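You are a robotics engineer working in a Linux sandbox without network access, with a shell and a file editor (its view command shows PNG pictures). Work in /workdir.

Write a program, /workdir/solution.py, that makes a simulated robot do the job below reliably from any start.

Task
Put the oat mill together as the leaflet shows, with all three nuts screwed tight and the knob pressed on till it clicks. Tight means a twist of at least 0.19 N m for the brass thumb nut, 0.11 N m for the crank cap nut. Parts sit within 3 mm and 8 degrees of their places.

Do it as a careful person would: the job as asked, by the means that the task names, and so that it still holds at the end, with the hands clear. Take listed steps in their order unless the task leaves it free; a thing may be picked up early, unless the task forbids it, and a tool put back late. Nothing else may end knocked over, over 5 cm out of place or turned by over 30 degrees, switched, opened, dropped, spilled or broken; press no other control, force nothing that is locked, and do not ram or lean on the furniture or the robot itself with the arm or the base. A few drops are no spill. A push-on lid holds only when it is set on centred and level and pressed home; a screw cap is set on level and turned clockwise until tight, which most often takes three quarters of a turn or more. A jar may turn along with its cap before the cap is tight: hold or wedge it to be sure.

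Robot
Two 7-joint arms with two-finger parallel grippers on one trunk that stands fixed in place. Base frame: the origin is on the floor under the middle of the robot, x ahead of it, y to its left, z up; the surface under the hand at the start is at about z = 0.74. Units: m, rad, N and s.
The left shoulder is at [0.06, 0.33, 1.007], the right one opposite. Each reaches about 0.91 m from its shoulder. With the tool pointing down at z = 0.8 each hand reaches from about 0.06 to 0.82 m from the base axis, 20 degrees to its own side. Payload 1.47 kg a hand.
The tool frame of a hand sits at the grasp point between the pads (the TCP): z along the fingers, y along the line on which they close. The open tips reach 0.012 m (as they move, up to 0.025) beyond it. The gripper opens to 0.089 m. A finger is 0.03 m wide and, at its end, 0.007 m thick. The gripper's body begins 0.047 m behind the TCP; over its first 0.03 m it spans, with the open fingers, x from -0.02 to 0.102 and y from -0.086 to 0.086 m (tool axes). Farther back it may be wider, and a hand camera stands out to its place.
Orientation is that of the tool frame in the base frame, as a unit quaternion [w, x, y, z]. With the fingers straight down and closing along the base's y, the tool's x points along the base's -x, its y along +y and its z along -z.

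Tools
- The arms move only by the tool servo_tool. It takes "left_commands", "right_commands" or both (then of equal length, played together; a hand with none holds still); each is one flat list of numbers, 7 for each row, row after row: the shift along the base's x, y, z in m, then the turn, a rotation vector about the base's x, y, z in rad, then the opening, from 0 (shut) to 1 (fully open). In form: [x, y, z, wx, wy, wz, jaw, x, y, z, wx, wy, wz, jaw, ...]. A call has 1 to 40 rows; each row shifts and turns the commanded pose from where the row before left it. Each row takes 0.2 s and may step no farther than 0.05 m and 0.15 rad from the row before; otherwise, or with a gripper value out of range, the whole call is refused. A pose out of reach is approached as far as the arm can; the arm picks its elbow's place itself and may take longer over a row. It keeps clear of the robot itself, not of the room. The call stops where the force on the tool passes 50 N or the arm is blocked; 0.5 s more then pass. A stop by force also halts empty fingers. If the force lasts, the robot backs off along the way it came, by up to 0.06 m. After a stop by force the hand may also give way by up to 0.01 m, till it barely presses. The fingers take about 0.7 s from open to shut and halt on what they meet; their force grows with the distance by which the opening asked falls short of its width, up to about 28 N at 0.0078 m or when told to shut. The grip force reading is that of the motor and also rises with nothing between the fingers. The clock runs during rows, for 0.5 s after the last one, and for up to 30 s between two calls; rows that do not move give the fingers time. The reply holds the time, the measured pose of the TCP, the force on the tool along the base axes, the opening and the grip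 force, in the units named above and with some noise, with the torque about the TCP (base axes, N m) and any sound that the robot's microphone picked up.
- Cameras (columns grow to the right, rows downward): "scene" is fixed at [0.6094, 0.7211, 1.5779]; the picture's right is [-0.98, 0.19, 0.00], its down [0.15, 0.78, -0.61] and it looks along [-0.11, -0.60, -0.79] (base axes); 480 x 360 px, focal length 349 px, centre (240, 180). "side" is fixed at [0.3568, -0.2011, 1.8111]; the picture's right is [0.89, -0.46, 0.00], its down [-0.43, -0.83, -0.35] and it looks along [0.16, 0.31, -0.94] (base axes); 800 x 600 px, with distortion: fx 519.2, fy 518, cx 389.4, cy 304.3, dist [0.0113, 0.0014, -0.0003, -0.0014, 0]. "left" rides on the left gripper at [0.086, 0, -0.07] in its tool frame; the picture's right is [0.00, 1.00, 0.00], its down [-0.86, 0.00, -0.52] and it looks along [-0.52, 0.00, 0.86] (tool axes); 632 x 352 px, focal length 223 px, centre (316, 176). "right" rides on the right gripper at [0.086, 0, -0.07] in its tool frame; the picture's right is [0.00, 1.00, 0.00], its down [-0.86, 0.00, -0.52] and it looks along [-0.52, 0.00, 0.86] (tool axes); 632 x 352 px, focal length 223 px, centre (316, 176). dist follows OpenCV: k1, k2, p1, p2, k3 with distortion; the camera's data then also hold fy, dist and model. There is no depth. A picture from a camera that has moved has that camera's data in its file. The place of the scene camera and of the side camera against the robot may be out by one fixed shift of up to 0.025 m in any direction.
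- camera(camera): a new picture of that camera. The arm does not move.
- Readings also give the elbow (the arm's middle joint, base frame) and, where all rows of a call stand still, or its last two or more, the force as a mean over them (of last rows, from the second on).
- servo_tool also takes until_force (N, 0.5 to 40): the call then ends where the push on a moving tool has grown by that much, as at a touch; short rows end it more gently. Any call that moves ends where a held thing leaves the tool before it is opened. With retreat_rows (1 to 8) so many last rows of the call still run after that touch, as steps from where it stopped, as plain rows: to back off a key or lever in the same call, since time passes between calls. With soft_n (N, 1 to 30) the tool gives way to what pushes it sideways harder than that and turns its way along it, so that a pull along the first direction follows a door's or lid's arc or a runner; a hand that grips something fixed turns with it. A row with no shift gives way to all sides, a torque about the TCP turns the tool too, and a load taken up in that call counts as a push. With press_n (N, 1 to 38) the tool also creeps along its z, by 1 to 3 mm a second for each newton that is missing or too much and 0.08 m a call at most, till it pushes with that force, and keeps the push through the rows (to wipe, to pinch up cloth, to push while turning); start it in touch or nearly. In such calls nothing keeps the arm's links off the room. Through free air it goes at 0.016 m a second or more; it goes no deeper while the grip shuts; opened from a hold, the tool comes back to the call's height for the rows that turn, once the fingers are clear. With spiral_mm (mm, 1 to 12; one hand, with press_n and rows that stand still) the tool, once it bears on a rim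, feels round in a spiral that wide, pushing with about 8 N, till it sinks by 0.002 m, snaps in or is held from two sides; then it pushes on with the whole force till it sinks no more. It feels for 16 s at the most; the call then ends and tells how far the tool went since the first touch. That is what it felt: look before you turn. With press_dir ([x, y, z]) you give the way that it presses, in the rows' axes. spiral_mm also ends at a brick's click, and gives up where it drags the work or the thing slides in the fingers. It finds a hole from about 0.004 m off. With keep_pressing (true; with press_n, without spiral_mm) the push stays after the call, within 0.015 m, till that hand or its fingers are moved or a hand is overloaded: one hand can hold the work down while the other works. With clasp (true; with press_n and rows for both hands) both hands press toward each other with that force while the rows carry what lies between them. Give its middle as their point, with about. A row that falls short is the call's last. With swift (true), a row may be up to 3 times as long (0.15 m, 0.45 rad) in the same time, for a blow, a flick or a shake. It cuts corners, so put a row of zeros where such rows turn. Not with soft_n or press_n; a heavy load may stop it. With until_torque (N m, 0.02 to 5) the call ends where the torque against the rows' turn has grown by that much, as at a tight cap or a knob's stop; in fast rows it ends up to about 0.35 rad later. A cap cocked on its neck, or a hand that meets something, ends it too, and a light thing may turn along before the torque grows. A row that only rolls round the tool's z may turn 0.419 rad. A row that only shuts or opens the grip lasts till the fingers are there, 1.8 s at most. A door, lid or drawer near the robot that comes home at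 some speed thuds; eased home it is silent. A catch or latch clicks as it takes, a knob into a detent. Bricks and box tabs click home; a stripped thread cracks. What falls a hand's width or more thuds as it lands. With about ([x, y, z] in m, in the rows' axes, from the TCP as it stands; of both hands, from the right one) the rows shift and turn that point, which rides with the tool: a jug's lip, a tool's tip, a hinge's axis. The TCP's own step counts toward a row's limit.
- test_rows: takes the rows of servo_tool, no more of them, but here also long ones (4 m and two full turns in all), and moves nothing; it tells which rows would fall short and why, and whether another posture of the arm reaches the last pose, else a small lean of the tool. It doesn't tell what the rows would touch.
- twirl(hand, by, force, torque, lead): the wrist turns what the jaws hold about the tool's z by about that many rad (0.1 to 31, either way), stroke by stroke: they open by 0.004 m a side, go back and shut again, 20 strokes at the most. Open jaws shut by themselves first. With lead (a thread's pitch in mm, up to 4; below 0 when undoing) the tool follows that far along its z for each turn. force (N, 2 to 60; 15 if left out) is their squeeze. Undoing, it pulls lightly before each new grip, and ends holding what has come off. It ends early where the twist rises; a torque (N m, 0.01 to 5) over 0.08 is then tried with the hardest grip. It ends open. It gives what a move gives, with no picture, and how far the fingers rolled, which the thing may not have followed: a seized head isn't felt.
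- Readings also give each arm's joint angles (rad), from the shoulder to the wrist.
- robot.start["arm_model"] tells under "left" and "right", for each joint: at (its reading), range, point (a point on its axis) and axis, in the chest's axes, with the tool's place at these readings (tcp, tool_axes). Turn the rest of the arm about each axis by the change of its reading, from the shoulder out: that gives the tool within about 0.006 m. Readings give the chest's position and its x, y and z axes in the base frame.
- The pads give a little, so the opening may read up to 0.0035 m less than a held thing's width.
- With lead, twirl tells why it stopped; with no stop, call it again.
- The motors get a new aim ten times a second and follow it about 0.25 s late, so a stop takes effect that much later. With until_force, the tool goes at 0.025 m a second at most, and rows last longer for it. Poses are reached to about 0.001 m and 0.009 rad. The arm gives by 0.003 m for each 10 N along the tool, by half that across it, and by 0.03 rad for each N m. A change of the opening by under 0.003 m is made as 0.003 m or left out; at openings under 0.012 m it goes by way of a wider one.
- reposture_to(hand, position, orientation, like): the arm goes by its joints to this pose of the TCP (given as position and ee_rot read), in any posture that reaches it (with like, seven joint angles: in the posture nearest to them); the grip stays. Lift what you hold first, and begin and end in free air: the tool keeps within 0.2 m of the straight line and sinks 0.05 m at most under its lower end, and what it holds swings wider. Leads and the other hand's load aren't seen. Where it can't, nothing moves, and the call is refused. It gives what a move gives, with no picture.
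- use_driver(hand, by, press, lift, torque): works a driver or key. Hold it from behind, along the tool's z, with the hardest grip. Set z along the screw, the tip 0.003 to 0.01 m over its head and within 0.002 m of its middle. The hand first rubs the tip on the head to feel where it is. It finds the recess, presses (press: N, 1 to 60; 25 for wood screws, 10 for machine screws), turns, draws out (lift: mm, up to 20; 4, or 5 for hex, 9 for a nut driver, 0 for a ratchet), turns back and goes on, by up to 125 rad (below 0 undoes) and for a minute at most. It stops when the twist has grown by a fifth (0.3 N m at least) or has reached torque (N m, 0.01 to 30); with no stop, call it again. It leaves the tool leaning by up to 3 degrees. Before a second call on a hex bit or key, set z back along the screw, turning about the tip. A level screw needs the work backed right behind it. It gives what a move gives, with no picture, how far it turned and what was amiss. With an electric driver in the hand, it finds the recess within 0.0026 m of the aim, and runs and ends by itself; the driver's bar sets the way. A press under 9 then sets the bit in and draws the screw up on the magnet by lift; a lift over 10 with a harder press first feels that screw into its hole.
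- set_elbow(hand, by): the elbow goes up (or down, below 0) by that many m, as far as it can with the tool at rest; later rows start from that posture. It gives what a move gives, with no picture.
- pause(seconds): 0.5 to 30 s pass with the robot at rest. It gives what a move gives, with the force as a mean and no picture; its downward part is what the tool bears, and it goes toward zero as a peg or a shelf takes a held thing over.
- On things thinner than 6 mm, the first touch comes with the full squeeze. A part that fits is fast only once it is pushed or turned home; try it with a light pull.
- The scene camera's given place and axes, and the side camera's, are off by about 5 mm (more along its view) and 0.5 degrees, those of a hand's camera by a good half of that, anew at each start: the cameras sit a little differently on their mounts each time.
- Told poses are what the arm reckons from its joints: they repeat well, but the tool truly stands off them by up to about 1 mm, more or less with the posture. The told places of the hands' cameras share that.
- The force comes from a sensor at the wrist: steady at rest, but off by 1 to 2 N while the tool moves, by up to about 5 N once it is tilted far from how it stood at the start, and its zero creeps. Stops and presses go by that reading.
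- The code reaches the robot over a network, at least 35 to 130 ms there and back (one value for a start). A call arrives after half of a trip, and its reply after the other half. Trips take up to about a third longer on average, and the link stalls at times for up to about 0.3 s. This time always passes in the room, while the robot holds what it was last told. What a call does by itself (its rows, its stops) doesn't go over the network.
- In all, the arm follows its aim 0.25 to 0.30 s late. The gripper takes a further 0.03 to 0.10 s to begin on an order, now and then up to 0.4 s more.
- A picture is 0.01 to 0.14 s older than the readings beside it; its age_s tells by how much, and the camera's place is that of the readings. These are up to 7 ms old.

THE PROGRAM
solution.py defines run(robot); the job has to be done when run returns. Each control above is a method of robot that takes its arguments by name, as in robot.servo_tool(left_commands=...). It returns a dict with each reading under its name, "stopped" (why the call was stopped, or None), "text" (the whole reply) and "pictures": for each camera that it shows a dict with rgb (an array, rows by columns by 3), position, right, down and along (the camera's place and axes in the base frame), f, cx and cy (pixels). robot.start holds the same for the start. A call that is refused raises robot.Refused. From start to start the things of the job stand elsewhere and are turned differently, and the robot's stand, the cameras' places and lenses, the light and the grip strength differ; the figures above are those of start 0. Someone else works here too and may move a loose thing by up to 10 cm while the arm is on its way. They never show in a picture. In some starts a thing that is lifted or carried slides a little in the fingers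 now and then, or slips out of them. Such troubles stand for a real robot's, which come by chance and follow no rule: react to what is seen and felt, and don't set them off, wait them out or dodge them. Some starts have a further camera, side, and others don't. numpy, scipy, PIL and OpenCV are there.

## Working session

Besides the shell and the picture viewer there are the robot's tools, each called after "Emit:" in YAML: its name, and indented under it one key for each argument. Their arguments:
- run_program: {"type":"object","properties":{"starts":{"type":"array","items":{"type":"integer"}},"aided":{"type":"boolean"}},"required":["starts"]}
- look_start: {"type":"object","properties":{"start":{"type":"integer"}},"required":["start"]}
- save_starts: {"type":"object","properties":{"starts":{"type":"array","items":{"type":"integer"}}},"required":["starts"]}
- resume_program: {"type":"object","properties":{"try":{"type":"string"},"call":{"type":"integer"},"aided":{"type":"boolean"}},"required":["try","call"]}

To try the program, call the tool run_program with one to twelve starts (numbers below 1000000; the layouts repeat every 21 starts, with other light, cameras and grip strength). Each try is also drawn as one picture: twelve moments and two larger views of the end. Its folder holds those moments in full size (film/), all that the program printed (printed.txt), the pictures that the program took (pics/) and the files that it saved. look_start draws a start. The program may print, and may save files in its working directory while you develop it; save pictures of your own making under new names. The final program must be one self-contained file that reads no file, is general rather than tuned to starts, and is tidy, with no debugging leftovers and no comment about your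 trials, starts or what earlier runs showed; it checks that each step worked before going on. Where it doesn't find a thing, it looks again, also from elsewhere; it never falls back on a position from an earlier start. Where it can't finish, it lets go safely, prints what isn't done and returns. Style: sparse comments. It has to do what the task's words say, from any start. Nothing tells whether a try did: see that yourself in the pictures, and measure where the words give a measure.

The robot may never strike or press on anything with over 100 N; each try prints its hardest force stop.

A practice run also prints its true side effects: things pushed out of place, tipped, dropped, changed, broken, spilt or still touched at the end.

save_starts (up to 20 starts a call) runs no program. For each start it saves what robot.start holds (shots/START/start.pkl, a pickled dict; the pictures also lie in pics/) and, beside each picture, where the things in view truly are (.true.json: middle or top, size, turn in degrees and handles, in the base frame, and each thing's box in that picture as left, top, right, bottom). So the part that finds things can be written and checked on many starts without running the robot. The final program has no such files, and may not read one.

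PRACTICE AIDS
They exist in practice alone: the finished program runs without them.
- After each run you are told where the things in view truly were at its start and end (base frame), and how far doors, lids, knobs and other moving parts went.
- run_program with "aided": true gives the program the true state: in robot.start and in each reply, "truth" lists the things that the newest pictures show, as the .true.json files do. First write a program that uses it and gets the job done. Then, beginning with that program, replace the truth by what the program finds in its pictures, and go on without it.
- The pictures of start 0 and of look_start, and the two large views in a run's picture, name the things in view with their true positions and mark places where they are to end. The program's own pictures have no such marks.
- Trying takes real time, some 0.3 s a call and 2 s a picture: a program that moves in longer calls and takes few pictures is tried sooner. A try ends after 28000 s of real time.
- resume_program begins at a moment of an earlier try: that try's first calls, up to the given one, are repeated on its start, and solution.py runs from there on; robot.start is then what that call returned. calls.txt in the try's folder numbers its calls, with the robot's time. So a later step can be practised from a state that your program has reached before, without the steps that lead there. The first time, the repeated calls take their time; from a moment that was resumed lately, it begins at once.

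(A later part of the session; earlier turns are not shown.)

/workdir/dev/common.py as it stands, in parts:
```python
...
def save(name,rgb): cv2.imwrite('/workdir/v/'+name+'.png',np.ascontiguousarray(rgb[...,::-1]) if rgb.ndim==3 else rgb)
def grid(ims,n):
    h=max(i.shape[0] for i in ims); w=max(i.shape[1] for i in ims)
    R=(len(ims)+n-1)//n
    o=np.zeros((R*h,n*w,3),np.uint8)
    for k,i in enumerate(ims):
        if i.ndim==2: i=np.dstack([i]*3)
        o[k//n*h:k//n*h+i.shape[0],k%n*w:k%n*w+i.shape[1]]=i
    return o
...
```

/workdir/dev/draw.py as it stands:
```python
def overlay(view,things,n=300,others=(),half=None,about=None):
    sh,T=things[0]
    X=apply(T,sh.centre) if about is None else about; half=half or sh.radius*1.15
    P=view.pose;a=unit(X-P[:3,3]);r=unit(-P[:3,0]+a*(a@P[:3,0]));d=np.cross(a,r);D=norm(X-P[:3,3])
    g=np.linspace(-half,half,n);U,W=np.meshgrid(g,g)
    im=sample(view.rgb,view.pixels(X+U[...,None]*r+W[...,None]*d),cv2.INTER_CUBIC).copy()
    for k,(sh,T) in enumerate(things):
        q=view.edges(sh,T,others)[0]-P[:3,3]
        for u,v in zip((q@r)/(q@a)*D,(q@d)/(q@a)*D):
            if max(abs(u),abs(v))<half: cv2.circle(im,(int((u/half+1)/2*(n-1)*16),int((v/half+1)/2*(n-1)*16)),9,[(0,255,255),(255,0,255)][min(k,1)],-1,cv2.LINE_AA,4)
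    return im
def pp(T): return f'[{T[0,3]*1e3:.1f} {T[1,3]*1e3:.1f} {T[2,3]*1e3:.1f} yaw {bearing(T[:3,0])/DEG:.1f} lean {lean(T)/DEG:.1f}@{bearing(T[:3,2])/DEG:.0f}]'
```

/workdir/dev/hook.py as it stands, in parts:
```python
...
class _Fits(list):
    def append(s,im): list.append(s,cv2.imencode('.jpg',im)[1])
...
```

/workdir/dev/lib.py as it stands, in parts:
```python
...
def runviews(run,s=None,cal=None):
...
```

Emit:
run_program:
  starts: [66,67,69,76,78,79,80,81,83,85,98,74]

```text
start 66: the program ran to its end; ended at 3128 s after 1669 calls; force stops 0; side effects: none; picture: runs/034_start66/film.png
truly, at the start (base frame, m): flour cup middle [0.541, 0.271, 0.767], turned 98.0 degrees; flour sieve middle [0.609, 0.363, 0.758], turned 155.0 degrees; spacer post middle [0.43, 0.107, 0.777], turned 152.0 degrees; spacer post middle [0.406, 0.291, 0.768], turned -147.0 degrees; spacer post middle [0.682, 0.35, 0.777], turned -90.0 degrees; spacer post middle [0.699, 0.436, 0.777], turned -32.0 degrees; burr deck middle [0.478, -0.052, 0.759], turned 119.0 degrees; mill axle middle [0.682, -0.075, 0.806], turned -90.0 degrees; cone burr middle [0.646, -0.225, 0.763], turned -90.0 degrees; ring burr middle [0.76, 0.392, 0.756], turned -66.0 degrees; mill hopper middle [0.654, 0.257, 0.77], turned 88.0 degrees; mill bridge middle [0.414, 0.427, 0.751], turned 94.0 degrees; mill crank middle [0.506, -0.202, 0.761], turned -51.0 degrees; brass thumb nut middle [0.723, -0.225, 0.757], turned 83.0 degrees; brass thumb nut middle [0.743, -0.165, 0.757], turned -59.0 degrees; crank cap nut middle [0.592, -0.215, 0.758], turned -90.0 degrees
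truly, at the end (base frame, m): flour cup middle [0.633, 0.089, 0.787], turned 114.0 degrees; flour sieve middle [0.633, 0.088, 0.809], turned -109.0 degrees; spacer post middle [0.632, 0.156, 0.797], turned -177.0 degrees; spacer post middle [0.633, 0.024, 0.797], turned -14.0 degrees; spacer post middle [0.633, 0.024, 0.865], turned 40.0 degrees; spacer post middle [0.632, 0.155, 0.865], turned -80.0 degrees; burr deck middle [0.633, 0.09, 0.835], turned -89.0 degrees; mill axle middle [0.633, 0.089, 0.882], turned -149.0 degrees; cone burr middle [0.633, 0.09, 0.854], turned 151.0 degrees; ring burr middle [0.633, 0.09, 0.848], turned -90.0 degrees; mill hopper middle [0.634, 0.089, 0.866], turned 128.0 degrees; mill bridge middle [0.633, 0.09, 0.899], turned -89.0 degrees; mill crank middle [0.634, 0.052, 0.924], turned -88.0 degrees; brass thumb nut middle [0.632, 0.156, 0.913], turned -158.0 degrees; brass thumb nut middle [0.633, 0.024, 0.913], turned 140.0 degrees; crank cap nut middle [0.632, 0.089, 0.938], turned 78.0 degrees

start 67: the program ran to its end; ended at 1585 s after 773 calls; force stops 0; side effects: none; picture: runs/034_start67/film.png
truly, at the start (base frame, m): flour cup middle [0.668, 0.445, 0.767], turned -160.0 degrees; flour sieve middle [0.58, 0.3, 0.758], turned 174.0 degrees; spacer post middle [0.646, -0.063, 0.777], turned 141.0 degrees; spacer post middle [0.595, 0.434, 0.777], turned -69.0 degrees; spacer post middle [0.732, 0.35, 0.777], turned -90.0 degrees; spacer post middle [0.529, 0.415, 0.777], turned 132.0 degrees; burr deck middle [0.575, 0.09, 0.759], turned -90.0 degrees; mill axle middle [0.732, -0.075, 0.806], turned -90.0 degrees; cone burr middle [0.578, -0.28, 0.759], turned 147.0 degrees; ring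 burr middle [0.795, 0.171, 0.76], turned -98.0 degrees; mill hopper middle [0.669, 0.26, 0.77], turned -81.0 degrees; mill bridge middle [0.503, 0.09, 0.755], turned -90.0 degrees; mill crank middle [0.543, -0.087, 0.761], turned -147.0 degrees; brass thumb nut middle [0.506, 0.215, 0.757], turned 65.0 degrees; brass thumb nut middle [0.781, -0.184, 0.757], turned 21.0 degrees; crank cap nut middle [0.642, -0.215, 0.758], turned -90.0 degrees
truly, at the end (base frame, m): flour cup middle [0.683, 0.09, 0.787], turned 130.0 degrees; flour sieve middle [0.684, 0.09, 0.809], turned -57.0 degrees; spacer post middle [0.683, 0.024, 0.797], turned 152.0 degrees; spacer post middle [0.682, 0.023, 0.865], turned -19.0 degrees; spacer post middle [0.683, 0.156, 0.797], turned -110.0 degrees; spacer post middle [0.682, 0.156, 0.865], turned -49.0 degrees; burr deck middle [0.683, 0.09, 0.835], turned -90.0 degrees; mill axle middle [0.683, 0.089, 0.882], turned -149.0 degrees; cone burr middle [0.683, 0.089, 0.854], turned -89.0 degrees; ring burr middle [0.683, 0.089, 0.848], turned -90.0 degrees; mill hopper middle [0.682, 0.09, 0.866], turned -90.0 degrees; mill bridge middle [0.683, 0.089, 0.899], turned -90.0 degrees; mill crank middle [0.683, 0.051, 0.924], turned -89.0 degrees; brass thumb nut middle [0.682, 0.156, 0.913], turned 147.0 degrees; brass thumb nut middle [0.682, 0.024, 0.913], turned 47.0 degrees; crank cap nut middle [0.683, 0.088, 0.938], turned 35.0 degrees

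start 69: the program ran to its end; ended at 2492 s after 1435 calls; force stops 0; side effects: none; picture: runs/034_start69/film.png
truly, at the start (base frame, m): flour cup middle [0.306, 0.205, 0.767], turned 119.0 degrees; flour sieve middle [0.362, 0.405, 0.757], turned -31.0 degrees; spacer post middle [0.513, 0.228, 0.777], turned -57.0 degrees; spacer post middle [0.397, 0.31, 0.777], turned 180.0 degrees; spacer post middle [0.532, 0.3, 0.777], turned -90.0 degrees; spacer post middle [0.625, 0.133, 0.752], turned 69.0 degrees; burr deck middle [0.375, 0.04, 0.759], turned -90.0 degrees; mill axle middle [0.532, -0.125, 0.806], turned -90.0 degrees; cone burr middle [0.347, -0.27, 0.763], turned -61.0 degrees; ring burr middle [0.74, 0.354, 0.751], turned -178.0 degrees; mill hopper middle [0.449, 0.178, 0.77], turned -5.0 degrees; mill bridge middle [0.269, 0.018, 0.753], turned -80.0 degrees; mill crank middle [0.294, -0.17, 0.761], turned -65.0 degrees; brass thumb nut middle [0.557, -0.334, 0.753], turned 1.0 degrees; brass thumb nut middle [0.359, -0.123, 0.757], turned 63.0 degrees; crank cap nut middle [0.442, -0.265, 0.758], turned -90.0 degrees
truly, at the end (base frame, m): flour cup middle [0.483, 0.04, 0.787], turned -116.0 degrees; flour sieve middle [0.484, 0.04, 0.809], turned -90.0 degrees; spacer post middle [0.482, 0.106, 0.865], turned 19.0 degrees; spacer post middle [0.482, 0.106, 0.797], turned 174.0 degrees; spacer post middle [0.482, -0.026, 0.797], turned 49.0 degrees; spacer post middle [0.625, 0.133, 0.752], turned 70.0 degrees; burr deck middle [0.482, 0.041, 0.835], turned -90.0 degrees; mill axle middle [0.482, 0.04, 0.882], turned -28.0 degrees; cone burr middle [0.482, 0.04, 0.854], turned -23.0 degrees; ring burr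 middle [0.482, 0.041, 0.848], turned -92.0 degrees; mill hopper middle [0.483, 0.041, 0.866], turned 38.0 degrees; mill bridge middle [0.269, 0.018, 0.753], turned -80.0 degrees; mill crank middle [0.293, -0.17, 0.761], turned -65.0 degrees; brass thumb nut middle [0.557, -0.334, 0.753], turned 1.0 degrees; brass thumb nut middle [0.359, -0.123, 0.757], turned 63.0 degrees; crank cap nut middle [0.442, -0.265, 0.758], turned -90.0 degrees

start 76: the program ran to its end; ended at 1577 s after 754 calls; force stops 0; side effects: none; picture: runs/034_start76/film.png
truly, at the start (base frame, m): flour cup middle [0.329, -0.095, 0.767], turned -21.0 degrees; flour sieve middle [0.316, 0.406, 0.756], turned -25.0 degrees; spacer post middle [0.357, 0.269, 0.777], turned 148.0 degrees; spacer post middle [0.672, 0.381, 0.768], turned -1.0 degrees; spacer post middle [0.532, 0.3, 0.777], turned -90.0 degrees; spacer post middle [0.527, 0.396, 0.777], turned -114.0 degrees; burr deck middle [0.374, 0.074, 0.759], turned 92.0 degrees; mill axle middle [0.532, -0.125, 0.806], turned -90.0 degrees; cone burr middle [0.648, -0.217, 0.754], turned 10.0 degrees; ring burr middle [0.585, 0.25, 0.76], turned 5.0 degrees; mill hopper middle [0.445, 0.476, 0.761], turned -106.0 degrees; mill bridge middle [0.303, 0.04, 0.755], turned -90.0 degrees; mill crank middle [0.532, -0.349, 0.752], turned -16.0 degrees; brass thumb nut middle [0.306, -0.246, 0.757], turned 73.0 degrees; brass thumb nut middle [0.494, -0.192, 0.757], turned 79.0 degrees; crank cap nut middle [0.442, -0.265, 0.758], turned -90.0 degrees
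truly, at the end (base frame, m): flour cup middle [0.483, 0.041, 0.787], turned 124.0 degrees; flour sieve middle [0.483, 0.041, 0.809], turned 160.0 degrees; spacer post middle [0.482, 0.107, 0.797], turned -66.0 degrees; spacer post middle [0.482, -0.026, 0.865], turned -21.0 degrees; spacer post middle [0.482, 0.106, 0.865], turned 180.0 degrees; spacer post middle [0.482, -0.025, 0.797], turned -18.0 degrees; burr deck middle [0.482, 0.041, 0.835], turned -90.0 degrees; mill axle middle [0.482, 0.04, 0.882], turned -30.0 degrees; cone burr middle [0.482, 0.041, 0.854], turned -150.0 degrees; ring burr middle [0.482, 0.041, 0.848], turned -90.0 degrees; mill hopper middle [0.482, 0.041, 0.866], turned -110.0 degrees; mill bridge middle [0.482, 0.04, 0.899], turned 90.0 degrees; mill crank middle [0.482, 0.003, 0.924], turned -90.0 degrees; brass thumb nut middle [0.482, -0.026, 0.913], turned 15.0 degrees; brass thumb nut middle [0.482, 0.106, 0.913], turned -50.0 degrees; crank cap nut middle [0.482, 0.04, 0.938], turned 106.0 degrees

start 78: the program ran to its end; ended at 1910 s after 955 calls; force stops 0; side effects: none; picture: runs/034_start78/film.png
truly, at the start (base frame, m): flour cup middle [0.77, 0.437, 0.767], turned 118.0 degrees; flour sieve middle [0.487, 0.219, 0.758], turned -79.0 degrees; spacer post middle [0.446, 0.379, 0.768], turned 95.0 degrees; spacer post middle [0.657, 0.487, 0.768], turned 59.0 degrees; spacer post middle [0.732, 0.35, 0.777], turned -90.0 degrees; spacer post middle [0.644, 0.53, 0.768], turned -124.0 degrees; burr deck middle [0.575, 0.09, 0.759], turned -90.0 degrees; mill axle middle [0.732, -0.075, 0.806], turned -90.0 degrees; cone burr middle [0.822, -0.136, 0.754], turned -23.0 degrees;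 ring burr middle [0.49, 0.433, 0.76], turned -83.0 degrees; mill hopper middle [0.579, 0.274, 0.77], turned -85.0 degrees; mill bridge middle [0.454, 0.019, 0.746], turned 85.0 degrees; mill crank middle [0.569, -0.134, 0.761], turned -81.0 degrees; brass thumb nut middle [0.587, -0.044, 0.757], turned 30.0 degrees; brass thumb nut middle [0.497, -0.137, 0.757], turned 165.0 degrees; crank cap nut middle [0.642, -0.215, 0.758], turned -90.0 degrees
truly, at the end (base frame, m): flour cup middle [0.681, 0.09, 0.787], turned -176.0 degrees; flour sieve middle [0.682, 0.089, 0.809], turned -53.0 degrees; spacer post middle [0.682, 0.025, 0.797], turned -164.0 degrees; spacer post middle [0.682, 0.157, 0.865], turned -103.0 degrees; spacer post middle [0.682, 0.157, 0.797], turned 34.0 degrees; spacer post middle [0.682, 0.025, 0.865], turned -65.0 degrees; burr deck middle [0.682, 0.091, 0.835], turned -90.0 degrees; mill axle middle [0.682, 0.091, 0.882], turned -39.0 degrees; cone burr middle [0.682, 0.091, 0.854], turned -41.0 degrees; ring burr middle [0.681, 0.091, 0.848], turned 89.0 degrees; mill hopper middle [0.682, 0.091, 0.866], turned -55.0 degrees; mill bridge middle [0.682, 0.091, 0.899], turned -90.0 degrees; mill crank middle [0.676, 0.054, 0.924], turned -99.0 degrees; brass thumb nut middle [0.682, 0.025, 0.913], turned 110.0 degrees; brass thumb nut middle [0.682, 0.157, 0.913], turned -13.0 degrees; crank cap nut middle [0.682, 0.09, 0.938], turned 178.0 degrees

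start 79: the program ran to its end; ended at 1635 s after 795 calls; force stops 0; side effects: none; picture: runs/034_start79/film.png
truly, at the start (base frame, m): flour cup middle [0.527, 0.422, 0.758], turned -34.0 degrees; flour sieve middle [0.484, 0.177, 0.758], turned -112.0 degrees; spacer post middle [0.589, 0.281, 0.777], turned 84.0 degrees; spacer post middle [0.723, 0.119, 0.761], turned 99.0 degrees; spacer post middle [0.632, 0.25, 0.777], turned -90.0 degrees; spacer post middle [0.78, 0.23, 0.768], turned 173.0 degrees; burr deck middle [0.475, -0.01, 0.759], turned -90.0 degrees; mill axle middle [0.632, -0.175, 0.806], turned -90.0 degrees; cone burr middle [0.698, -0.427, 0.754], turned 172.0 degrees; ring burr middle [0.698, 0.348, 0.757], turned -28.0 degrees; mill hopper middle [0.388, 0.347, 0.767], turned 7.0 degrees; mill bridge middle [0.403, -0.01, 0.755], turned -90.0 degrees; mill crank middle [0.419, -0.279, 0.761], turned -176.0 degrees; brass thumb nut middle [0.354, -0.176, 0.748], turned -74.0 degrees; brass thumb nut middle [0.521, -0.276, 0.757], turned -173.0 degrees; crank cap nut middle [0.542, -0.315, 0.758], turned -90.0 degrees
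truly, at the end (base frame, m): flour cup middle [0.582, -0.011, 0.787], turned -69.0 degrees; flour sieve middle [0.583, -0.012, 0.809], turned -7.0 degrees; spacer post middle [0.582, -0.077, 0.797], turned 5.0 degrees; spacer post middle [0.582, -0.076, 0.865], turned -12.0 degrees; spacer post middle [0.582, 0.055, 0.797], turned -143.0 degrees; spacer post middle [0.583, 0.056, 0.865], turned 94.0 degrees; burr deck middle [0.582, -0.011, 0.835], turned 90.0 degrees; mill axle middle [0.582, -0.011, 0.882], turned -31.0 degrees; cone burr middle [0.582, -0.011, 0.854], turned -147.0 degrees; ring burr middle [0.583, -0.011, 0.848], turned -90.0 degrees; mill hopper middle [0.583, -0.012, 0.866], turned 108.0 degrees; mill bridge middle [0.582, -0.01, 0.899], turned 90.0 degrees; mill crank middle [0.582, -0.048, 0.924], turned -91.0 degrees; brass thumb nut middle [0.582, -0.076, 0.913], turned -131.0 degrees; brass thumb nut middle [0.582, 0.056, 0.913], turned -41.0 degrees; crank cap nut middle [0.582, -0.011, 0.938], turned 5.0 degrees

start 80: the program ran to its end; ended at 2402 s after 1187 calls; force stops 0; side effects: mill knob on the floor; picture: runs/034_start80/film.png
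truly, at the start (base frame, m): flour cup middle [0.401, 0.171, 0.767], turned 43.0 degrees; flour sieve middle [0.735, 0.38, 0.749], turned 134.0 degrees; spacer post middle [0.736, 0.274, 0.768], turned 19.0 degrees; spacer post middle [0.614, 0.111, 0.777], turned -41.0 degrees; spacer post middle [0.632, 0.25, 0.777], turned -90.0 degrees; spacer post middle [0.388, 0.233, 0.777], turned 6.0 degrees; burr deck middle [0.475, -0.01, 0.759], turned -90.0 degrees; mill axle middle [0.632, -0.175, 0.806], turned -90.0 degrees; cone burr middle [0.796, -0.239, 0.754], turned -145.0 degrees; ring burr middle [0.442, 0.334, 0.76], turned -172.0 degrees; mill hopper middle [0.584, 0.415, 0.761], turned 1.0 degrees; mill bridge middle [0.382, 0.004, 0.755], turned -64.0 degrees; mill crank middle [0.384, -0.142, 0.757], turned 176.0 degrees; brass thumb nut middle [0.349, -0.235, 0.748], turned 33.0 degrees; brass thumb nut middle [0.695, -0.343, 0.757], turned -50.0 degrees; crank cap nut middle [0.542, -0.315, 0.758], turned -90.0 degrees
truly, at the end (base frame, m): flour cup middle [0.583, -0.011, 0.787], turned 10.0 degrees; flour sieve middle [0.583, -0.012, 0.809], turned 99.0 degrees; spacer post middle [0.582, -0.076, 0.865], turned 115.0 degrees; spacer post middle [0.582, 0.055, 0.797], turned 121.0 degrees; spacer post middle [0.582, 0.055, 0.865], turned -142.0 degrees; spacer post middle [0.582, -0.077, 0.797], turned 147.0 degrees; burr deck middle [0.582, -0.011, 0.835], turned 90.0 degrees; mill axle middle [0.582, -0.01, 0.882], turned -31.0 degrees; cone burr middle [0.582, -0.011, 0.854], turned -151.0 degrees; ring burr middle [0.583, -0.011, 0.848], turned -89.0 degrees; mill hopper middle [0.583, -0.012, 0.866], turned 151.0 degrees; mill bridge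 middle [0.582, -0.01, 0.899], turned 90.0 degrees; mill crank middle [0.581, -0.048, 0.924], turned -91.0 degrees; brass thumb nut middle [0.582, -0.076, 0.913], turned 109.0 degrees; brass thumb nut middle [0.582, 0.056, 0.913], turned 82.0 degrees; crank cap nut middle [0.582, -0.011, 0.938], turned 114.0 degrees

start 81: the program ran to its end; ended at 1801 s after 863 calls; force stops 0; side effects: none; picture: runs/034_start81/film.png
truly, at the start (base frame, m): flour cup middle [0.463, -0.158, 0.765], turned -163.0 degrees; flour sieve middle [0.458, 0.253, 0.754], turned 75.0 degrees; spacer post middle [0.793, 0.291, 0.777], turned -78.0 degrees; spacer post middle [0.701, 0.223, 0.777], turned 1.0 degrees; spacer post middle [0.732, 0.25, 0.777], turned -90.0 degrees; spacer post middle [0.543, 0.263, 0.777], turned -94.0 degrees; burr deck middle [0.575, -0.01, 0.759], turned -90.0 degrees; mill axle middle [0.732, -0.175, 0.806], turned -90.0 degrees; cone burr middle [0.663, -0.445, 0.754], turned -170.0 degrees; ring burr middle [0.671, 0.322, 0.76], turned -36.0 degrees; mill hopper middle [0.597, 0.172, 0.77], turned -173.0 degrees; mill bridge middle [0.457, 0.058, 0.746], turned -86.0 degrees; mill crank middle [0.573, -0.158, 0.761], turned 99.0 degrees; brass thumb nut middle [0.627, -0.25, 0.757], turned -148.0 degrees; brass thumb nut middle [0.796, -0.249, 0.757], turned 171.0 degrees; crank cap nut middle [0.642, -0.315, 0.758], turned -90.0 degrees
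truly, at the end (base frame, m): flour cup middle [0.683, -0.011, 0.787], turned 25.0 degrees; flour sieve middle [0.684, -0.01, 0.809], turned -150.0 degrees; spacer post middle [0.682, -0.076, 0.865], turned -95.0 degrees; spacer post middle [0.682, 0.056, 0.797], turned -65.0 degrees; spacer post middle [0.682, 0.056, 0.865], turned 131.0 degrees; spacer post middle [0.682, -0.076, 0.797], turned -174.0 degrees; burr deck middle [0.682, -0.01, 0.835], turned 90.0 degrees; mill axle middle [0.682, -0.01, 0.882], turned 31.0 degrees; cone burr middle [0.682, -0.01, 0.854], turned -29.0 degrees; ring burr middle [0.682, -0.009, 0.848], turned -90.0 degrees; mill hopper middle [0.683, -0.009, 0.866], turned -88.0 degrees; mill bridge middle [0.682, -0.01, 0.899], turned -90.0 degrees; mill crank middle [0.683, -0.048, 0.924], turned -89.0 degrees; brass thumb nut middle [0.682, 0.056, 0.913], turned 155.0 degrees; brass thumb nut middle [0.682, -0.076, 0.913], turned -130.0 degrees; crank cap nut middle [0.682, -0.011, 0.938], turned 54.0 degrees

start 83: the program ran to its end; ended at 1956 s after 1026 calls; force stops 0; side effects: none; picture: runs/034_start83/film.png
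truly, at the start (base frame, m): flour cup middle [0.644, 0.143, 0.767], turned -113.0 degrees; flour sieve middle [0.554, 0.365, 0.754], turned 30.0 degrees; spacer post middle [0.779, 0.142, 0.777], turned -45.0 degrees; spacer post middle [0.515, 0.169, 0.777], turned -137.0 degrees; spacer post middle [0.732, 0.25, 0.777], turned -90.0 degrees; spacer post middle [0.463, 0.123, 0.768], turned 163.0 degrees; burr deck middle [0.575, -0.01, 0.759], turned -90.0 degrees; mill axle middle [0.732, -0.175, 0.806], turned -90.0 degrees; cone burr middle [0.529, -0.302, 0.763], turned 179.0 degrees; ring burr middle [0.654, 0.29, 0.76], turned -125.0 degrees; mill hopper middle [0.699, 0.4, 0.761], turned -157.0 degrees; mill bridge middle [0.503, -0.01, 0.755], turned -90.0 degrees; mill crank middle [0.732, -0.344, 0.761], turned -24.0 degrees; brass thumb nut middle [0.595, -0.324, 0.757], turned -64.0 degrees; brass thumb nut middle [0.774, -0.049, 0.757], turned 158.0 degrees; crank cap nut middle [0.642, -0.315, 0.758], turned -90.0 degrees
truly, at the end (base frame, m): flour cup middle [0.682, -0.008, 0.787], turned -86.0 degrees; flour sieve middle [0.682, -0.009, 0.809], turned 103.0 degrees; spacer post middle [0.682, 0.058, 0.797], turned -66.0 degrees; spacer post middle [0.681, -0.075, 0.865], turned 175.0 degrees; spacer post middle [0.681, -0.074, 0.797], turned 13.0 degrees; spacer post middle [0.682, 0.057, 0.865], turned 51.0 degrees; burr deck middle [0.682, -0.009, 0.835], turned 90.0 degrees; mill axle middle [0.682, -0.009, 0.882], turned -150.0 degrees; cone burr middle [0.682, -0.009, 0.854], turned -150.0 degrees; ring burr middle [0.682, -0.01, 0.848], turned -91.0 degrees; mill hopper middle [0.682, -0.011, 0.866], turned -157.0 degrees; mill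 bridge middle [0.682, -0.009, 0.899], turned -90.0 degrees; mill crank middle [0.682, -0.047, 0.924], turned -90.0 degrees; brass thumb nut middle [0.682, 0.057, 0.913], turned 94.0 degrees; brass thumb nut middle [0.681, -0.075, 0.913], turned 133.0 degrees; crank cap nut middle [0.682, -0.009, 0.938], turned 28.0 degrees

start 85: the program ran to its end; ended at 1464 s after 694 calls; force stops 0; side effects: none; picture: runs/034_start85/film.png
truly, at the start (base frame, m): flour cup middle [0.733, 0.047, 0.767], turned 136.0 degrees; flour sieve middle [0.761, 0.294, 0.754], turned 21.0 degrees; spacer post middle [0.835, 0.24, 0.768], turned -75.0 degrees; spacer post middle [0.477, 0.234, 0.777], turned -101.0 degrees; spacer post middle [0.682, 0.25, 0.777], turned -90.0 degrees; spacer post middle [0.554, 0.243, 0.777], turned -110.0 degrees; burr deck middle [0.469, 0.085, 0.759], turned 89.0 degrees; mill axle middle [0.682, -0.175, 0.806], turned -90.0 degrees; cone burr middle [0.723, -0.076, 0.763], turned -88.0 degrees; ring burr middle [0.645, 0.146, 0.76], turned -177.0 degrees; mill hopper middle [0.476, 0.342, 0.77], turned 7.0 degrees; mill bridge middle [0.399, -0.017, 0.746], turned 88.0 degrees; mill crank middle [0.522, -0.247, 0.761], turned -101.0 degrees; brass thumb nut middle [0.558, -0.162, 0.757], turned -105.0 degrees; brass thumb nut middle [0.861, -0.269, 0.748], turned 17.0 degrees; crank cap nut middle [0.592, -0.315, 0.758], turned -90.0 degrees
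truly, at the end (base frame, m): flour cup middle [0.633, -0.01, 0.787], turned 93.0 degrees; flour sieve middle [0.634, -0.011, 0.809], turned 28.0 degrees; spacer post middle [0.632, -0.076, 0.865], turned -29.0 degrees; spacer post middle [0.632, 0.056, 0.797], turned -98.0 degrees; spacer post middle [0.632, 0.056, 0.865], turned 154.0 degrees; spacer post middle [0.632, -0.076, 0.797], turned -70.0 degrees; burr deck middle [0.633, -0.01, 0.835], turned -90.0 degrees; mill axle middle [0.632, -0.01, 0.882], turned -30.0 degrees; cone burr middle [0.632, -0.01, 0.854], turned -89.0 degrees; ring burr middle [0.632, -0.009, 0.848], turned -89.0 degrees; mill hopper middle [0.633, -0.009, 0.866], turned 7.0 degrees; mill bridge middle [0.632, -0.009, 0.899], turned -90.0 degrees; mill crank middle [0.632, -0.047, 0.924], turned -90.0 degrees; brass thumb nut middle [0.632, 0.056, 0.913], turned 83.0 degrees; brass thumb nut middle [0.632, -0.076, 0.913], turned 95.0 degrees; crank cap nut middle [0.632, -0.01, 0.938], turned 1.0 degrees

start 98: the program ran to its end; ended at 1647 s after 812 calls; force stops 0; side effects: none; picture: runs/034_start98/film.png
truly, at the start (base frame, m): flour cup middle [0.453, 0.328, 0.767], turned -30.0 degrees; flour sieve middle [0.705, 0.453, 0.756], turned -103.0 degrees; spacer post middle [0.481, 0.529, 0.748], turned 166.0 degrees; spacer post middle [0.524, 0.401, 0.777], turned 77.0 degrees; spacer post middle [0.632, 0.4, 0.777], turned -90.0 degrees; spacer post middle [0.588, 0.42, 0.777], turned -71.0 degrees; burr deck middle [0.475, 0.14, 0.759], turned -90.0 degrees; mill axle middle [0.632, -0.025, 0.806], turned -90.0 degrees; cone burr middle [0.51, 0.009, 0.763], turned -124.0 degrees;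 ring burr middle [0.579, 0.312, 0.76], turned 10.0 degrees; mill hopper middle [0.586, 0.561, 0.761], turned -159.0 degrees; mill bridge middle [0.39, -0.056, 0.755], turned -90.0 degrees; mill crank middle [0.684, 0.048, 0.761], turned -86.0 degrees; brass thumb nut middle [0.674, 0.276, 0.757], turned -110.0 degrees; brass thumb nut middle [0.353, 0.06, 0.748], turned 133.0 degrees; crank cap nut middle [0.542, -0.165, 0.758], turned -90.0 degrees
truly, at the end (base frame, m): flour cup middle [0.583, 0.14, 0.787], turned 99.0 degrees; flour sieve middle [0.584, 0.142, 0.809], turned -142.0 degrees; spacer post middle [0.582, 0.074, 0.865], turned -167.0 degrees; spacer post middle [0.582, 0.074, 0.797], turned -180.0 degrees; spacer post middle [0.583, 0.206, 0.865], turned -58.0 degrees; spacer post middle [0.582, 0.205, 0.797], turned 75.0 degrees; burr deck middle [0.583, 0.139, 0.835], turned 90.0 degrees; mill axle middle [0.582, 0.139, 0.882], turned -29.0 degrees; cone burr middle [0.583, 0.139, 0.854], turned -150.0 degrees; ring burr middle [0.583, 0.14, 0.848], turned 90.0 degrees; mill hopper middle [0.583, 0.139, 0.866], turned 166.0 degrees; mill bridge middle [0.582, 0.14, 0.899], turned 90.0 degrees; mill crank middle [0.583, 0.102, 0.924], turned -89.0 degrees; brass thumb nut middle [0.582, 0.206, 0.913], turned -83.0 degrees; brass thumb nut middle [0.582, 0.074, 0.913], turned 76.0 degrees; crank cap nut middle [0.582, 0.139, 0.938], turned -94.0 degrees

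start 74: the program ran to its end; ended at 1336 s after 697 calls; force stops 0; side effects: none; picture: runs/034_start74/film.png
truly, at the start (base frame, m): flour cup middle [0.688, 0.256, 0.767], turned 79.0 degrees; flour sieve middle [0.444, 0.346, 0.758], turned 110.0 degrees; spacer post middle [0.574, 0.434, 0.748], turned 168.0 degrees; spacer post middle [0.615, 0.433, 0.768], turned 140.0 degrees; spacer post middle [0.632, 0.3, 0.777], turned -90.0 degrees; spacer post middle [0.586, 0.372, 0.777], turned 94.0 degrees; burr deck middle [0.475, 0.04, 0.759], turned -90.0 degrees; mill axle middle [0.632, -0.125, 0.806], turned -90.0 degrees; cone burr middle [0.415, -0.265, 0.763], turned -4.0 degrees; ring burr middle [0.61, 0.213, 0.76], turned -76.0 degrees; mill hopper middle [0.711, 0.358, 0.767], turned 14.0 degrees; mill bridge middle [0.403, 0.04, 0.755], turned -90.0 degrees; mill crank middle [0.527, -0.371, 0.752], turned 88.0 degrees; brass thumb nut middle [0.645, -0.265, 0.757], turned -13.0 degrees; brass thumb nut middle [0.382, -0.203, 0.757], turned -179.0 degrees; crank cap nut middle [0.542, -0.265, 0.758], turned -90.0 degrees
truly, at the end (base frame, m): flour cup middle [0.583, 0.04, 0.787], turned 43.0 degrees; flour sieve middle [0.444, 0.346, 0.758], turned 110.0 degrees; spacer post middle [0.574, 0.434, 0.748], turned 168.0 degrees; spacer post middle [0.615, 0.433, 0.768], turned 140.0 degrees; spacer post middle [0.632, 0.3, 0.777], turned -90.0 degrees; spacer post middle [0.586, 0.372, 0.777], turned 94.0 degrees; burr deck middle [0.475, 0.04, 0.759], turned -90.0 degrees; mill axle middle [0.632, -0.125, 0.806], turned -90.0 degrees; cone burr middle [0.415, -0.265, 0.763], turned -4.0 degrees; ring burr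 middle [0.61, 0.213, 0.76], turned -76.0 degrees; mill hopper middle [0.711, 0.358, 0.767], turned 14.0 degrees; mill bridge middle [0.403, 0.04, 0.755], turned -90.0 degrees; mill crank middle [0.527, -0.371, 0.752], turned 88.0 degrees; brass thumb nut middle [0.645, -0.265, 0.757], turned -13.0 degrees; brass thumb nut middle [0.382, -0.203, 0.757], turned -180.0 degrees; crank cap nut middle [0.542, -0.265, 0.758], turned -90.0 degrees
```

```bash
cd /workdir && dev/sm 34 | sed -E 's/ slid[0-9]+:[0-9.\/]+//g; s/ p[0-9]+#[0-9]+x[1-7]\b//g; s/found-knob_1[.0-9]*\/8[0-9]° //' | cut -c1-1100
```

```text
66(3): found-bridge_1.17/31° p4#266x40 [4#399 burr deck does not go in.] p4#446x12 p5#530x8 p5#551x40 [5#672 axle does not go in.] [5#795 axle has been moved.] found-axle_0.95/98° via5#868 found-axle_1.22/91° found-bridge_1.12/22° found-axle_1.24/91° [5#954 fingers missed axle.] found-axle_1.26/91° [5#987 fingers missed axle.] [6#1066 cone burr does not go in.] onmill via11#1235 [11#1275 bridge slipped out of fingers.] found-bridge_1.12/1° found-thumb_nut_1.37/1° found-thumb_nut_1.21/1° [12#1380 fingers missed thumb nut.] via14#1458 found-crank_1.24/14° p14#1532x14 [16#1668 The mill is assembled.] cpu512
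67(4): found-cone_burr_1.23/30° via7#348 p12#570x9 [16#772 The mill is assembled.] cpu173
69(6): found-flour_sieve_1.36/22° found-thumb_nut_0.98/90° found-ring_burr_1.10/0° p4#359x18 found-knob_1.06/85° [10#745 spacer post is nowhere to be seen.] [10#849 spacer post is nowhere to be seen.] [10#977 spacer post is nowhere to be seen.] [10#1080 spacer post is nowhere to be seen.] [10#1182 spacer post is nowhere to be seen.] [10#1308 spacer post is nowhere to be seen.] [10#1433 Stopped: spacer post is nowhere to be seen] cpu657
74(11): found-thumb_nut_1.42/3° found-spacer_post_0.96/0° found-spacer_post_0.86/1° found-spacer_post_0.78/90° found-flour_cup_1.22/0° [0#217 flour cup has been moved.] [1#323 flour sieve is nowhere to be seen.] [1#389 flour sieve is nowhere to be seen.] [1#455 flour sieve is nowhere to be seen.] [1#508 flour sieve is nowhere to be seen.] [1#562 flour sieve is nowhere to be seen.] [1#629 flour sieve is nowhere to be seen.] [1#695 Stopped: flour sieve is nowhere to be seen] cpu500
76(13): found-knob_1.04/62° found-flour_sieve_1.28/21° found-spacer_post_1.04/0° [16#753 The mill is assembled.] cpu214
78(15): found-spacer_post_0.89/0° found-crank_1.06/13° [13#593 crank has been moved.] p16#750x33 [16#836 knob did not stay in its place.] found-knob_1.22/85° [16#939 knob has not clicked.] [16#942 knob has not clicked.] [16#945 knob has not clicked.] [16#948 knob has not clicked.] [16#954 The mill is assembled.] cpu182
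79(16): found-spacer_post_0.75/61° via14#628 found-crank_1.26/14° [16#794 The mill is assembled.] cpu177
80(17): found-crank_1.25/21° found-cone_burr_1.21/3° found-flour_cup_1.19/0° [0#147 flour cup has been moved.] p6#345x8 p14#675x15 [16#809 knob did not stay in its place.] [16#915 knob is nowhere to be seen.] [16#969 knob is nowhere to be seen.] [16#1023 knob is nowhere to be seen.] [16#1077 knob is nowhere to be seen.] [16#1131 knob is nowhere to be seen.] [16#1185 Stopped: knob is nowhere to be seen] cpu391
81(18): [12#505 thumb nut slipped out of fingers.] found-thumb_nut_1.21/174° via13#557 found-thumb_nut_1.43/2° found-knob_0.91/87° [16#761 knob cannot be taken as it lies.] found-knob_0.92/86° [16#786 knob cannot be taken as it lies.] found-knob_0.92/86° [16#811 knob cannot be taken as it lies.] [16#862 The mill is assembled.] cpu168
83(20): p5#282x40 [5#365 axle does not go in.] found-axle_1.48/2° [5#409 axle has been moved.] found-thumb_nut_1.38/2° [12#654 fingers missed thumb nut.] via14#738 found-crank_1.04/14° [16#925 knob did not stay in its place.] found-knob_1.23/85° [16#1024 The mill is assembled.] cpu174
85(1): [16#693 The mill is assembled.] cpu126
98(14): found-flour_sieve_1.21/19° found-spacer_post_0.74/90° [7#372 hand cannot get there.] [16#811 The mill is assembled.] cpu276
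```

```bash
cd /workdir && ls -d runs/033* 2>/dev/null | head -3; for a in "80 770 809" "83 895 925" "78 735 756"; do set -- $a; echo "== $1"; dev/lg 34 $1 $2 $3 170 | grep "PLAN\|load\|locate\|uf4\|PROB\|sunk\|here knob" | cut -c1-150 | head -18; done
```

```text
== 80
 fit99 fit_load knob v[211] [-16.8 -0.0 29.3 yaw -0.4 lean 120.2@-0] moved [-0.2 -0. -0.3] [ 0. 0. -0.] ag 0.50
 load [-16.8 -0.0 29.3 yaw -0.4 lean 120.2@0] v212 ag 0.71/0.72
 sunk knob 207.3 for 207 off [0. 0.]
 load [-18.6 -0.0 30.2 yaw -0.1 lean 122.8@0] v215 ag 0.55/0.72
 fit101 locate crank v[213, 214, 215] [582.5 -9.8 905.2 yaw -104.2 lean 1.1@-73] moved [-0.6 -0.1 -0. ] [-0. -0. -0.6] ag 0.21
 #793 1725s r servo 18 [ 0. 0. -24.] uf4.8} -> [566.2 -67.7 965.3] F [-1.2 2.6 2.4] w26.2 M [-0.09 -0.18 0.11]
 sunk knob 184.3 for 183.0 off [1.5 0.3]
 sunk knob 184.3 for 188.0 off [0. 0.]
 #794 1727s r servo 10 [ 0. 0. -10.3] uf4.8} -> [565.7 -66.2 963.1] F [-1. 4.2 0.7] w26.2 M [-0.03 -0.16 0.11] row 5 (right hand): touch"}
 sunk knob 182.0 for 174.0 off [-0.4 1.6]
== 83
 load [-17.0 0.0 29.9 yaw 0.5 lean 120.5@0] v232 ag 0.67/0.72
 sunk knob 206.7 for 207 off [0. 0.]
 load [-17.0 0.1 29.9 yaw 0.8 lean 120.5@0] v233 ag 0.26/0.72
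 fit108 locate crank v[231, 232, 233] [681.0 -8.8 906.6 yaw -150.5 lean 1.3@-48] moved [0. 1. 0.] [-0. -0. 0.] ag 0.00
 #903 1772s r servo 18 [ 0. 0. -23.6] uf4.8} -> [663.4 -63.5 973.8] F [0.8 0.2 1.9] w26.7 M [ 0.07 0.06 -0.09] row 13 (right hand): touch"}
 load [-17.0 0.1 29.8 yaw 0.9 lean 120.5@0] v234 ag 0.25/0.72
 PROBING z195.0 [ 52.5 -33.1 48.9] push [] next [0. 0. 0.]
 #906 1775s r servo 5 [ 0. 0. -2.5] uf4.8} -> [661.5 -62.8 973.1] F [0.6 0.6 4.8] w26.7 M [-0.09 -0.04 -0.08]
 PROBING z194.4 [ 50.7 -32.7 48.2] push [] next [0. 0. 0.]
 #908 1780s r servo 4 [ 0. 0. -1.5] uf4.8} -> [625. -32. 971.5] F [ 0.7 -0.1 0.4] w26.7 M [ 0.09 0.07 -0.09]
 #909 1782s r servo 9 [ 0. 0. -8.1] uf4.8} -> [625.1 -32.1 962.4] F [0.8 0. 0.2] w26.7 M [ 0.05 0.08 -0.12]
 sunk knob 182.1 for 183.0 off [14.1 -1.9]
 sunk knob 182.1 for 188.0 off [0. 0.]
 #910 1784s r servo 9 [ 0. 0. -8.1] uf4.8} -> [625.3 -31.5 954.3] F [0.6 0.1 0.7] w26.7 M [ 0.14 0.09 -0.07]
 sunk knob 173.9 for 174.0 off [0.2 0.6]
== 78
 fit98 fit_load knob v[214] [-18.6 0.0 27.8 yaw 0.1 lean 110.6@0] moved [0.2 0. 0.2] [-0. 0.1 0. ] ag 0.43
 load [-18.6 0.0 27.8 yaw 0.3 lean 110.6@0] v215 ag 0.74/0.68
 sunk knob 207.5 for 207 off [0. 0.]
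 load [-18.7 -0.0 35.1 yaw -1.2 lean 125.6@0] v218 ag 0.51/0.68
 fit100 locate crank v[216, 217, 218] [683.1 91.0 905.9 yaw -91.0 lean 0.9@-115] moved [-0.1 -0.5 0.3] [-0.4 -0.3 0.3] ag 0.01
 #750 1575s r servo 19 [ 0. 0. -24.7] uf4.8} -> [679.4 -2. 976.4] F [-1.7 -0.9 1.2] w26.4 M [ 0.02 -0.18 -0.16] row 15 (right hand): touch"}
 load [-18.7 -0.0 35.0 yaw -1.1 lean 125.6@0] v219 ag 0.53/0.68
 PROBING z191.9 [-0.1 0.1 0.1] push [] next [ 0.3 -0.6 0. ]
 #753 1578s r servo 6 [ 0. 0. -4.3] uf4.8} -> [680.6 -3. 976.8] F [-2.4 -1.4 4.2] w26.4 M [ 0.03 -0.17 -0.15]
 PROBING z192.1 [ 1.1 -1.1 0.1] push [] next [0.8 0. 0. ]
 #755 1582s r servo 7 [ 0. 0. -5.5] uf4.8} -> [679.9 -2. 976.6] F [-2.3 -1.4 4.1] w26.4 M [ 0.09 -0.17 -0.15]
 PROBING z191.9 [ 0.4 -0.1 0.1] push [] next [-0.3 -0.8 0. ]
```

```bash
cd /workdir/dev && cat > k1.py <<'E'
from lib import *
import sys
ims=[]
for s,ks in ((80,(212,213,214,215)),(83,(230,231,232,233)),(78,(215,216,217,218))):
    V,C=runviews(34,s)
    for k in ks: ims.append(V[k].rgb[:300,116:516])
save('a',grid(ims,4))
E
python k1.py; cd ..; dev/lg 34 80 778 793 130 | grep "servo\|repos\|SLID" | cut -c1-120; dev/lg 34 83 885 903 130 | grep "servo\|repos\|SLID" | cut -c1-120;  dev/lg 34 78 738 750 130 | grep "servo\|repos\|SLID" | cut -c1-120
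```

```text
 #779 1704s r servo 7 [ 0. 0. 30.] -> [ 490.9 -307.2 811.3] F [-0.6 0.4 -0.5] w26.2
 #781 1706s r servo 8 [ 0. 0. 200.] -> [ 490.8 -307.3 1012. ] F [-0.5 0.4 -0.5] w26.2
 #782 1707s r servo 1 [0. 0. 6.8] -> [ 491.1 -307.3 1018.3] F [-0.7 0.3 -0.3] w26.2
 #783 1712s r repos -> [ 598.2 -74.9 1018.7] F [-1.1 0.1 -0.3] w26.2
 #784 1712s r servo 2 [ 9. 4.3 -25. ] -> [607.9 -71. 992.9] F [-1.1 0.2 -0.4] w26.2
 #786 1714s r servo 4 [-80.8 -6.7 0. ] -> [526.7 -77.5 993.1] F [-1.1 0.2 -0.4] w26.2
 SLID knob 2 [-18.6 -0.0 30.2 yaw -0.1 lean 122.8@0] v214 ag 0.66/0.72
 #788 1715s r servo 1 [ 0. 0. 19.8] -> [ 527. -77.4 1013.4] F [-1.2 0. -0.4] w26.2
 #789 1717s r servo 4 [ 52. 7.3 -25. ] -> [578.6 -70.1 987.9] F [-1.2 0.3 -0.3] w26.2
 #790 1718s r servo 3 [0. 0. 0.] -> [578.5 -70.1 988.3] F [-1.2 0.2 -0.2] w26.2
 #792 1721s r servo 4 [-13.2 2.2 0.3] -> [566.1 -68.8 988. ] F [-1.1 0.5 -0.2] w26.2
 #793 1725s r servo 18 [ 0. 0. -24.] uf4.8} -> [566.2 -67.7 965.3] F [-1.2 2.6 2.4] w26.2 M [-0.09 -0.18 0.11]
 #885 1745s r servo 1 [ -3.9 -6.4 -18.4] -> [ 669.8 -229.3 818.5] F [ 0.4 -0.1 0. ] w41.5
 #886 1748s r servo 12 [ -9.1 -14.6 -36.1] uf6} -> [ 661. -243.6 782.7] F [ 0.4 -0.1 0.1] w41.5 M [ 0.04 0.05 -0.02]
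 #888 1749s r servo 3 [0. 0. 0.] -> [ 660.9 -243.6 782.6] F [ 0.3 -0.2 0.1] w26.7
 #890 1752s r servo 7 [ 0. 0. 30.] -> [ 661.2 -243.6 812.7] F [0.3 0.2 0.2] w26.7
 #892 1755s r servo 9 [-29.7 -4.3 225. ] -> [ 631.4 -247.5 1036.5] F [ 0.3 0.1 -0.3] w26.7
 #893 1760s r repos -> [ 695.4 -54.9 1020.5] F [0.1 0.1 0.2] w26.7
 #894 1761s r servo 2 [ 0. 0. -25.] -> [695.4 -55.5 994.8] F [ 0.5 -0.1 -0.2] w26.7
 #896 1763s r servo 4 [-68.5 -41.6 0. ] -> [626.7 -96.8 994.8] F [0.7 0.1 0.1] w26.7
 #898 1764s r servo 1 [ 0. 0. 17.] -> [ 627.9 -97.3 1011.6] F [ 0.4 -0.1 0. ] w26.7
 #899 1766s r servo 4 [ 45.1 26.2 -25. ] -> [673.1 -70.7 987. ] F [ 0.6 -0.1 0.4] w26.7
 #900 1767s r servo 3 [0. 0. 0.] -> [673. -70.6 987. ] F [ 0.6 -0. 0.5] w26.7
 #902 1769s r servo 13 [-47.5 38.9 -0.3] -> [663.6 -63.6 987. ] F [ 0.7 -0.3 0.1] w26.7 {'right hand out of reach, appro
 #903 1772s r servo 18 [ 0. 0. -23.6] uf4.8} -> [663.4 -63.5 973.8] F [0.8 0.2 1.9] w26.7 M [ 0.07 0.06 -0.09] row 13 (r
 #739 1560s r servo 5 [ 0. 0. 125.] -> [ 625.5 -302. 929.2] F [-0.4 -0.3 1.2] w26.4
 #740 1562s r repos -> [631. 1.6 992.5] F [-1.9 -0.5 0. ] w26.4
 #742 1564s r servo 5 [99.7 -7.9 0. ] -> [730.8 -6.8 991.7] F [-1.8 -0.7 0.2] w26.4
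 SLID knob 5 [-18.7 -0.0 35.1 yaw -1.1 lean 125.6@0] v217 ag 0.49/0.68
 #744 1566s r servo 1 [ 0. 0. 25.] -> [ 730.5 -6.5 1017.6] F [-1.9 -0.9 0.3] w26.4
 #745 1567s r repos -> [ 682. -2.6 1018. ] F [-1.4 -1.1 0.4] w26.4
 #746 1568s r servo 2 [ 0. 0. -25.] -> [681.6 -1.8 992.9] F [-1.6 -0.6 0.2] w26.4
 #747 1569s r servo 3 [0. 0. 0.] -> [681.7 -1.8 993. ] F [-1.7 -0.6 0.2] w26.4
 #749 1572s r servo 2 [-2.4 -0.3 0.5] -> [679.5 -1.8 993.2] F [-1.9 -0.8 0.5] w26.4
 #750 1575s r servo 19 [ 0. 0. -24.7] uf4.8} -> [679.4 -2. 976.4] F [-1.7 -0.9 1.2] w26.4 M [ 0.02 -0.18 -0.16] row 15 (
```

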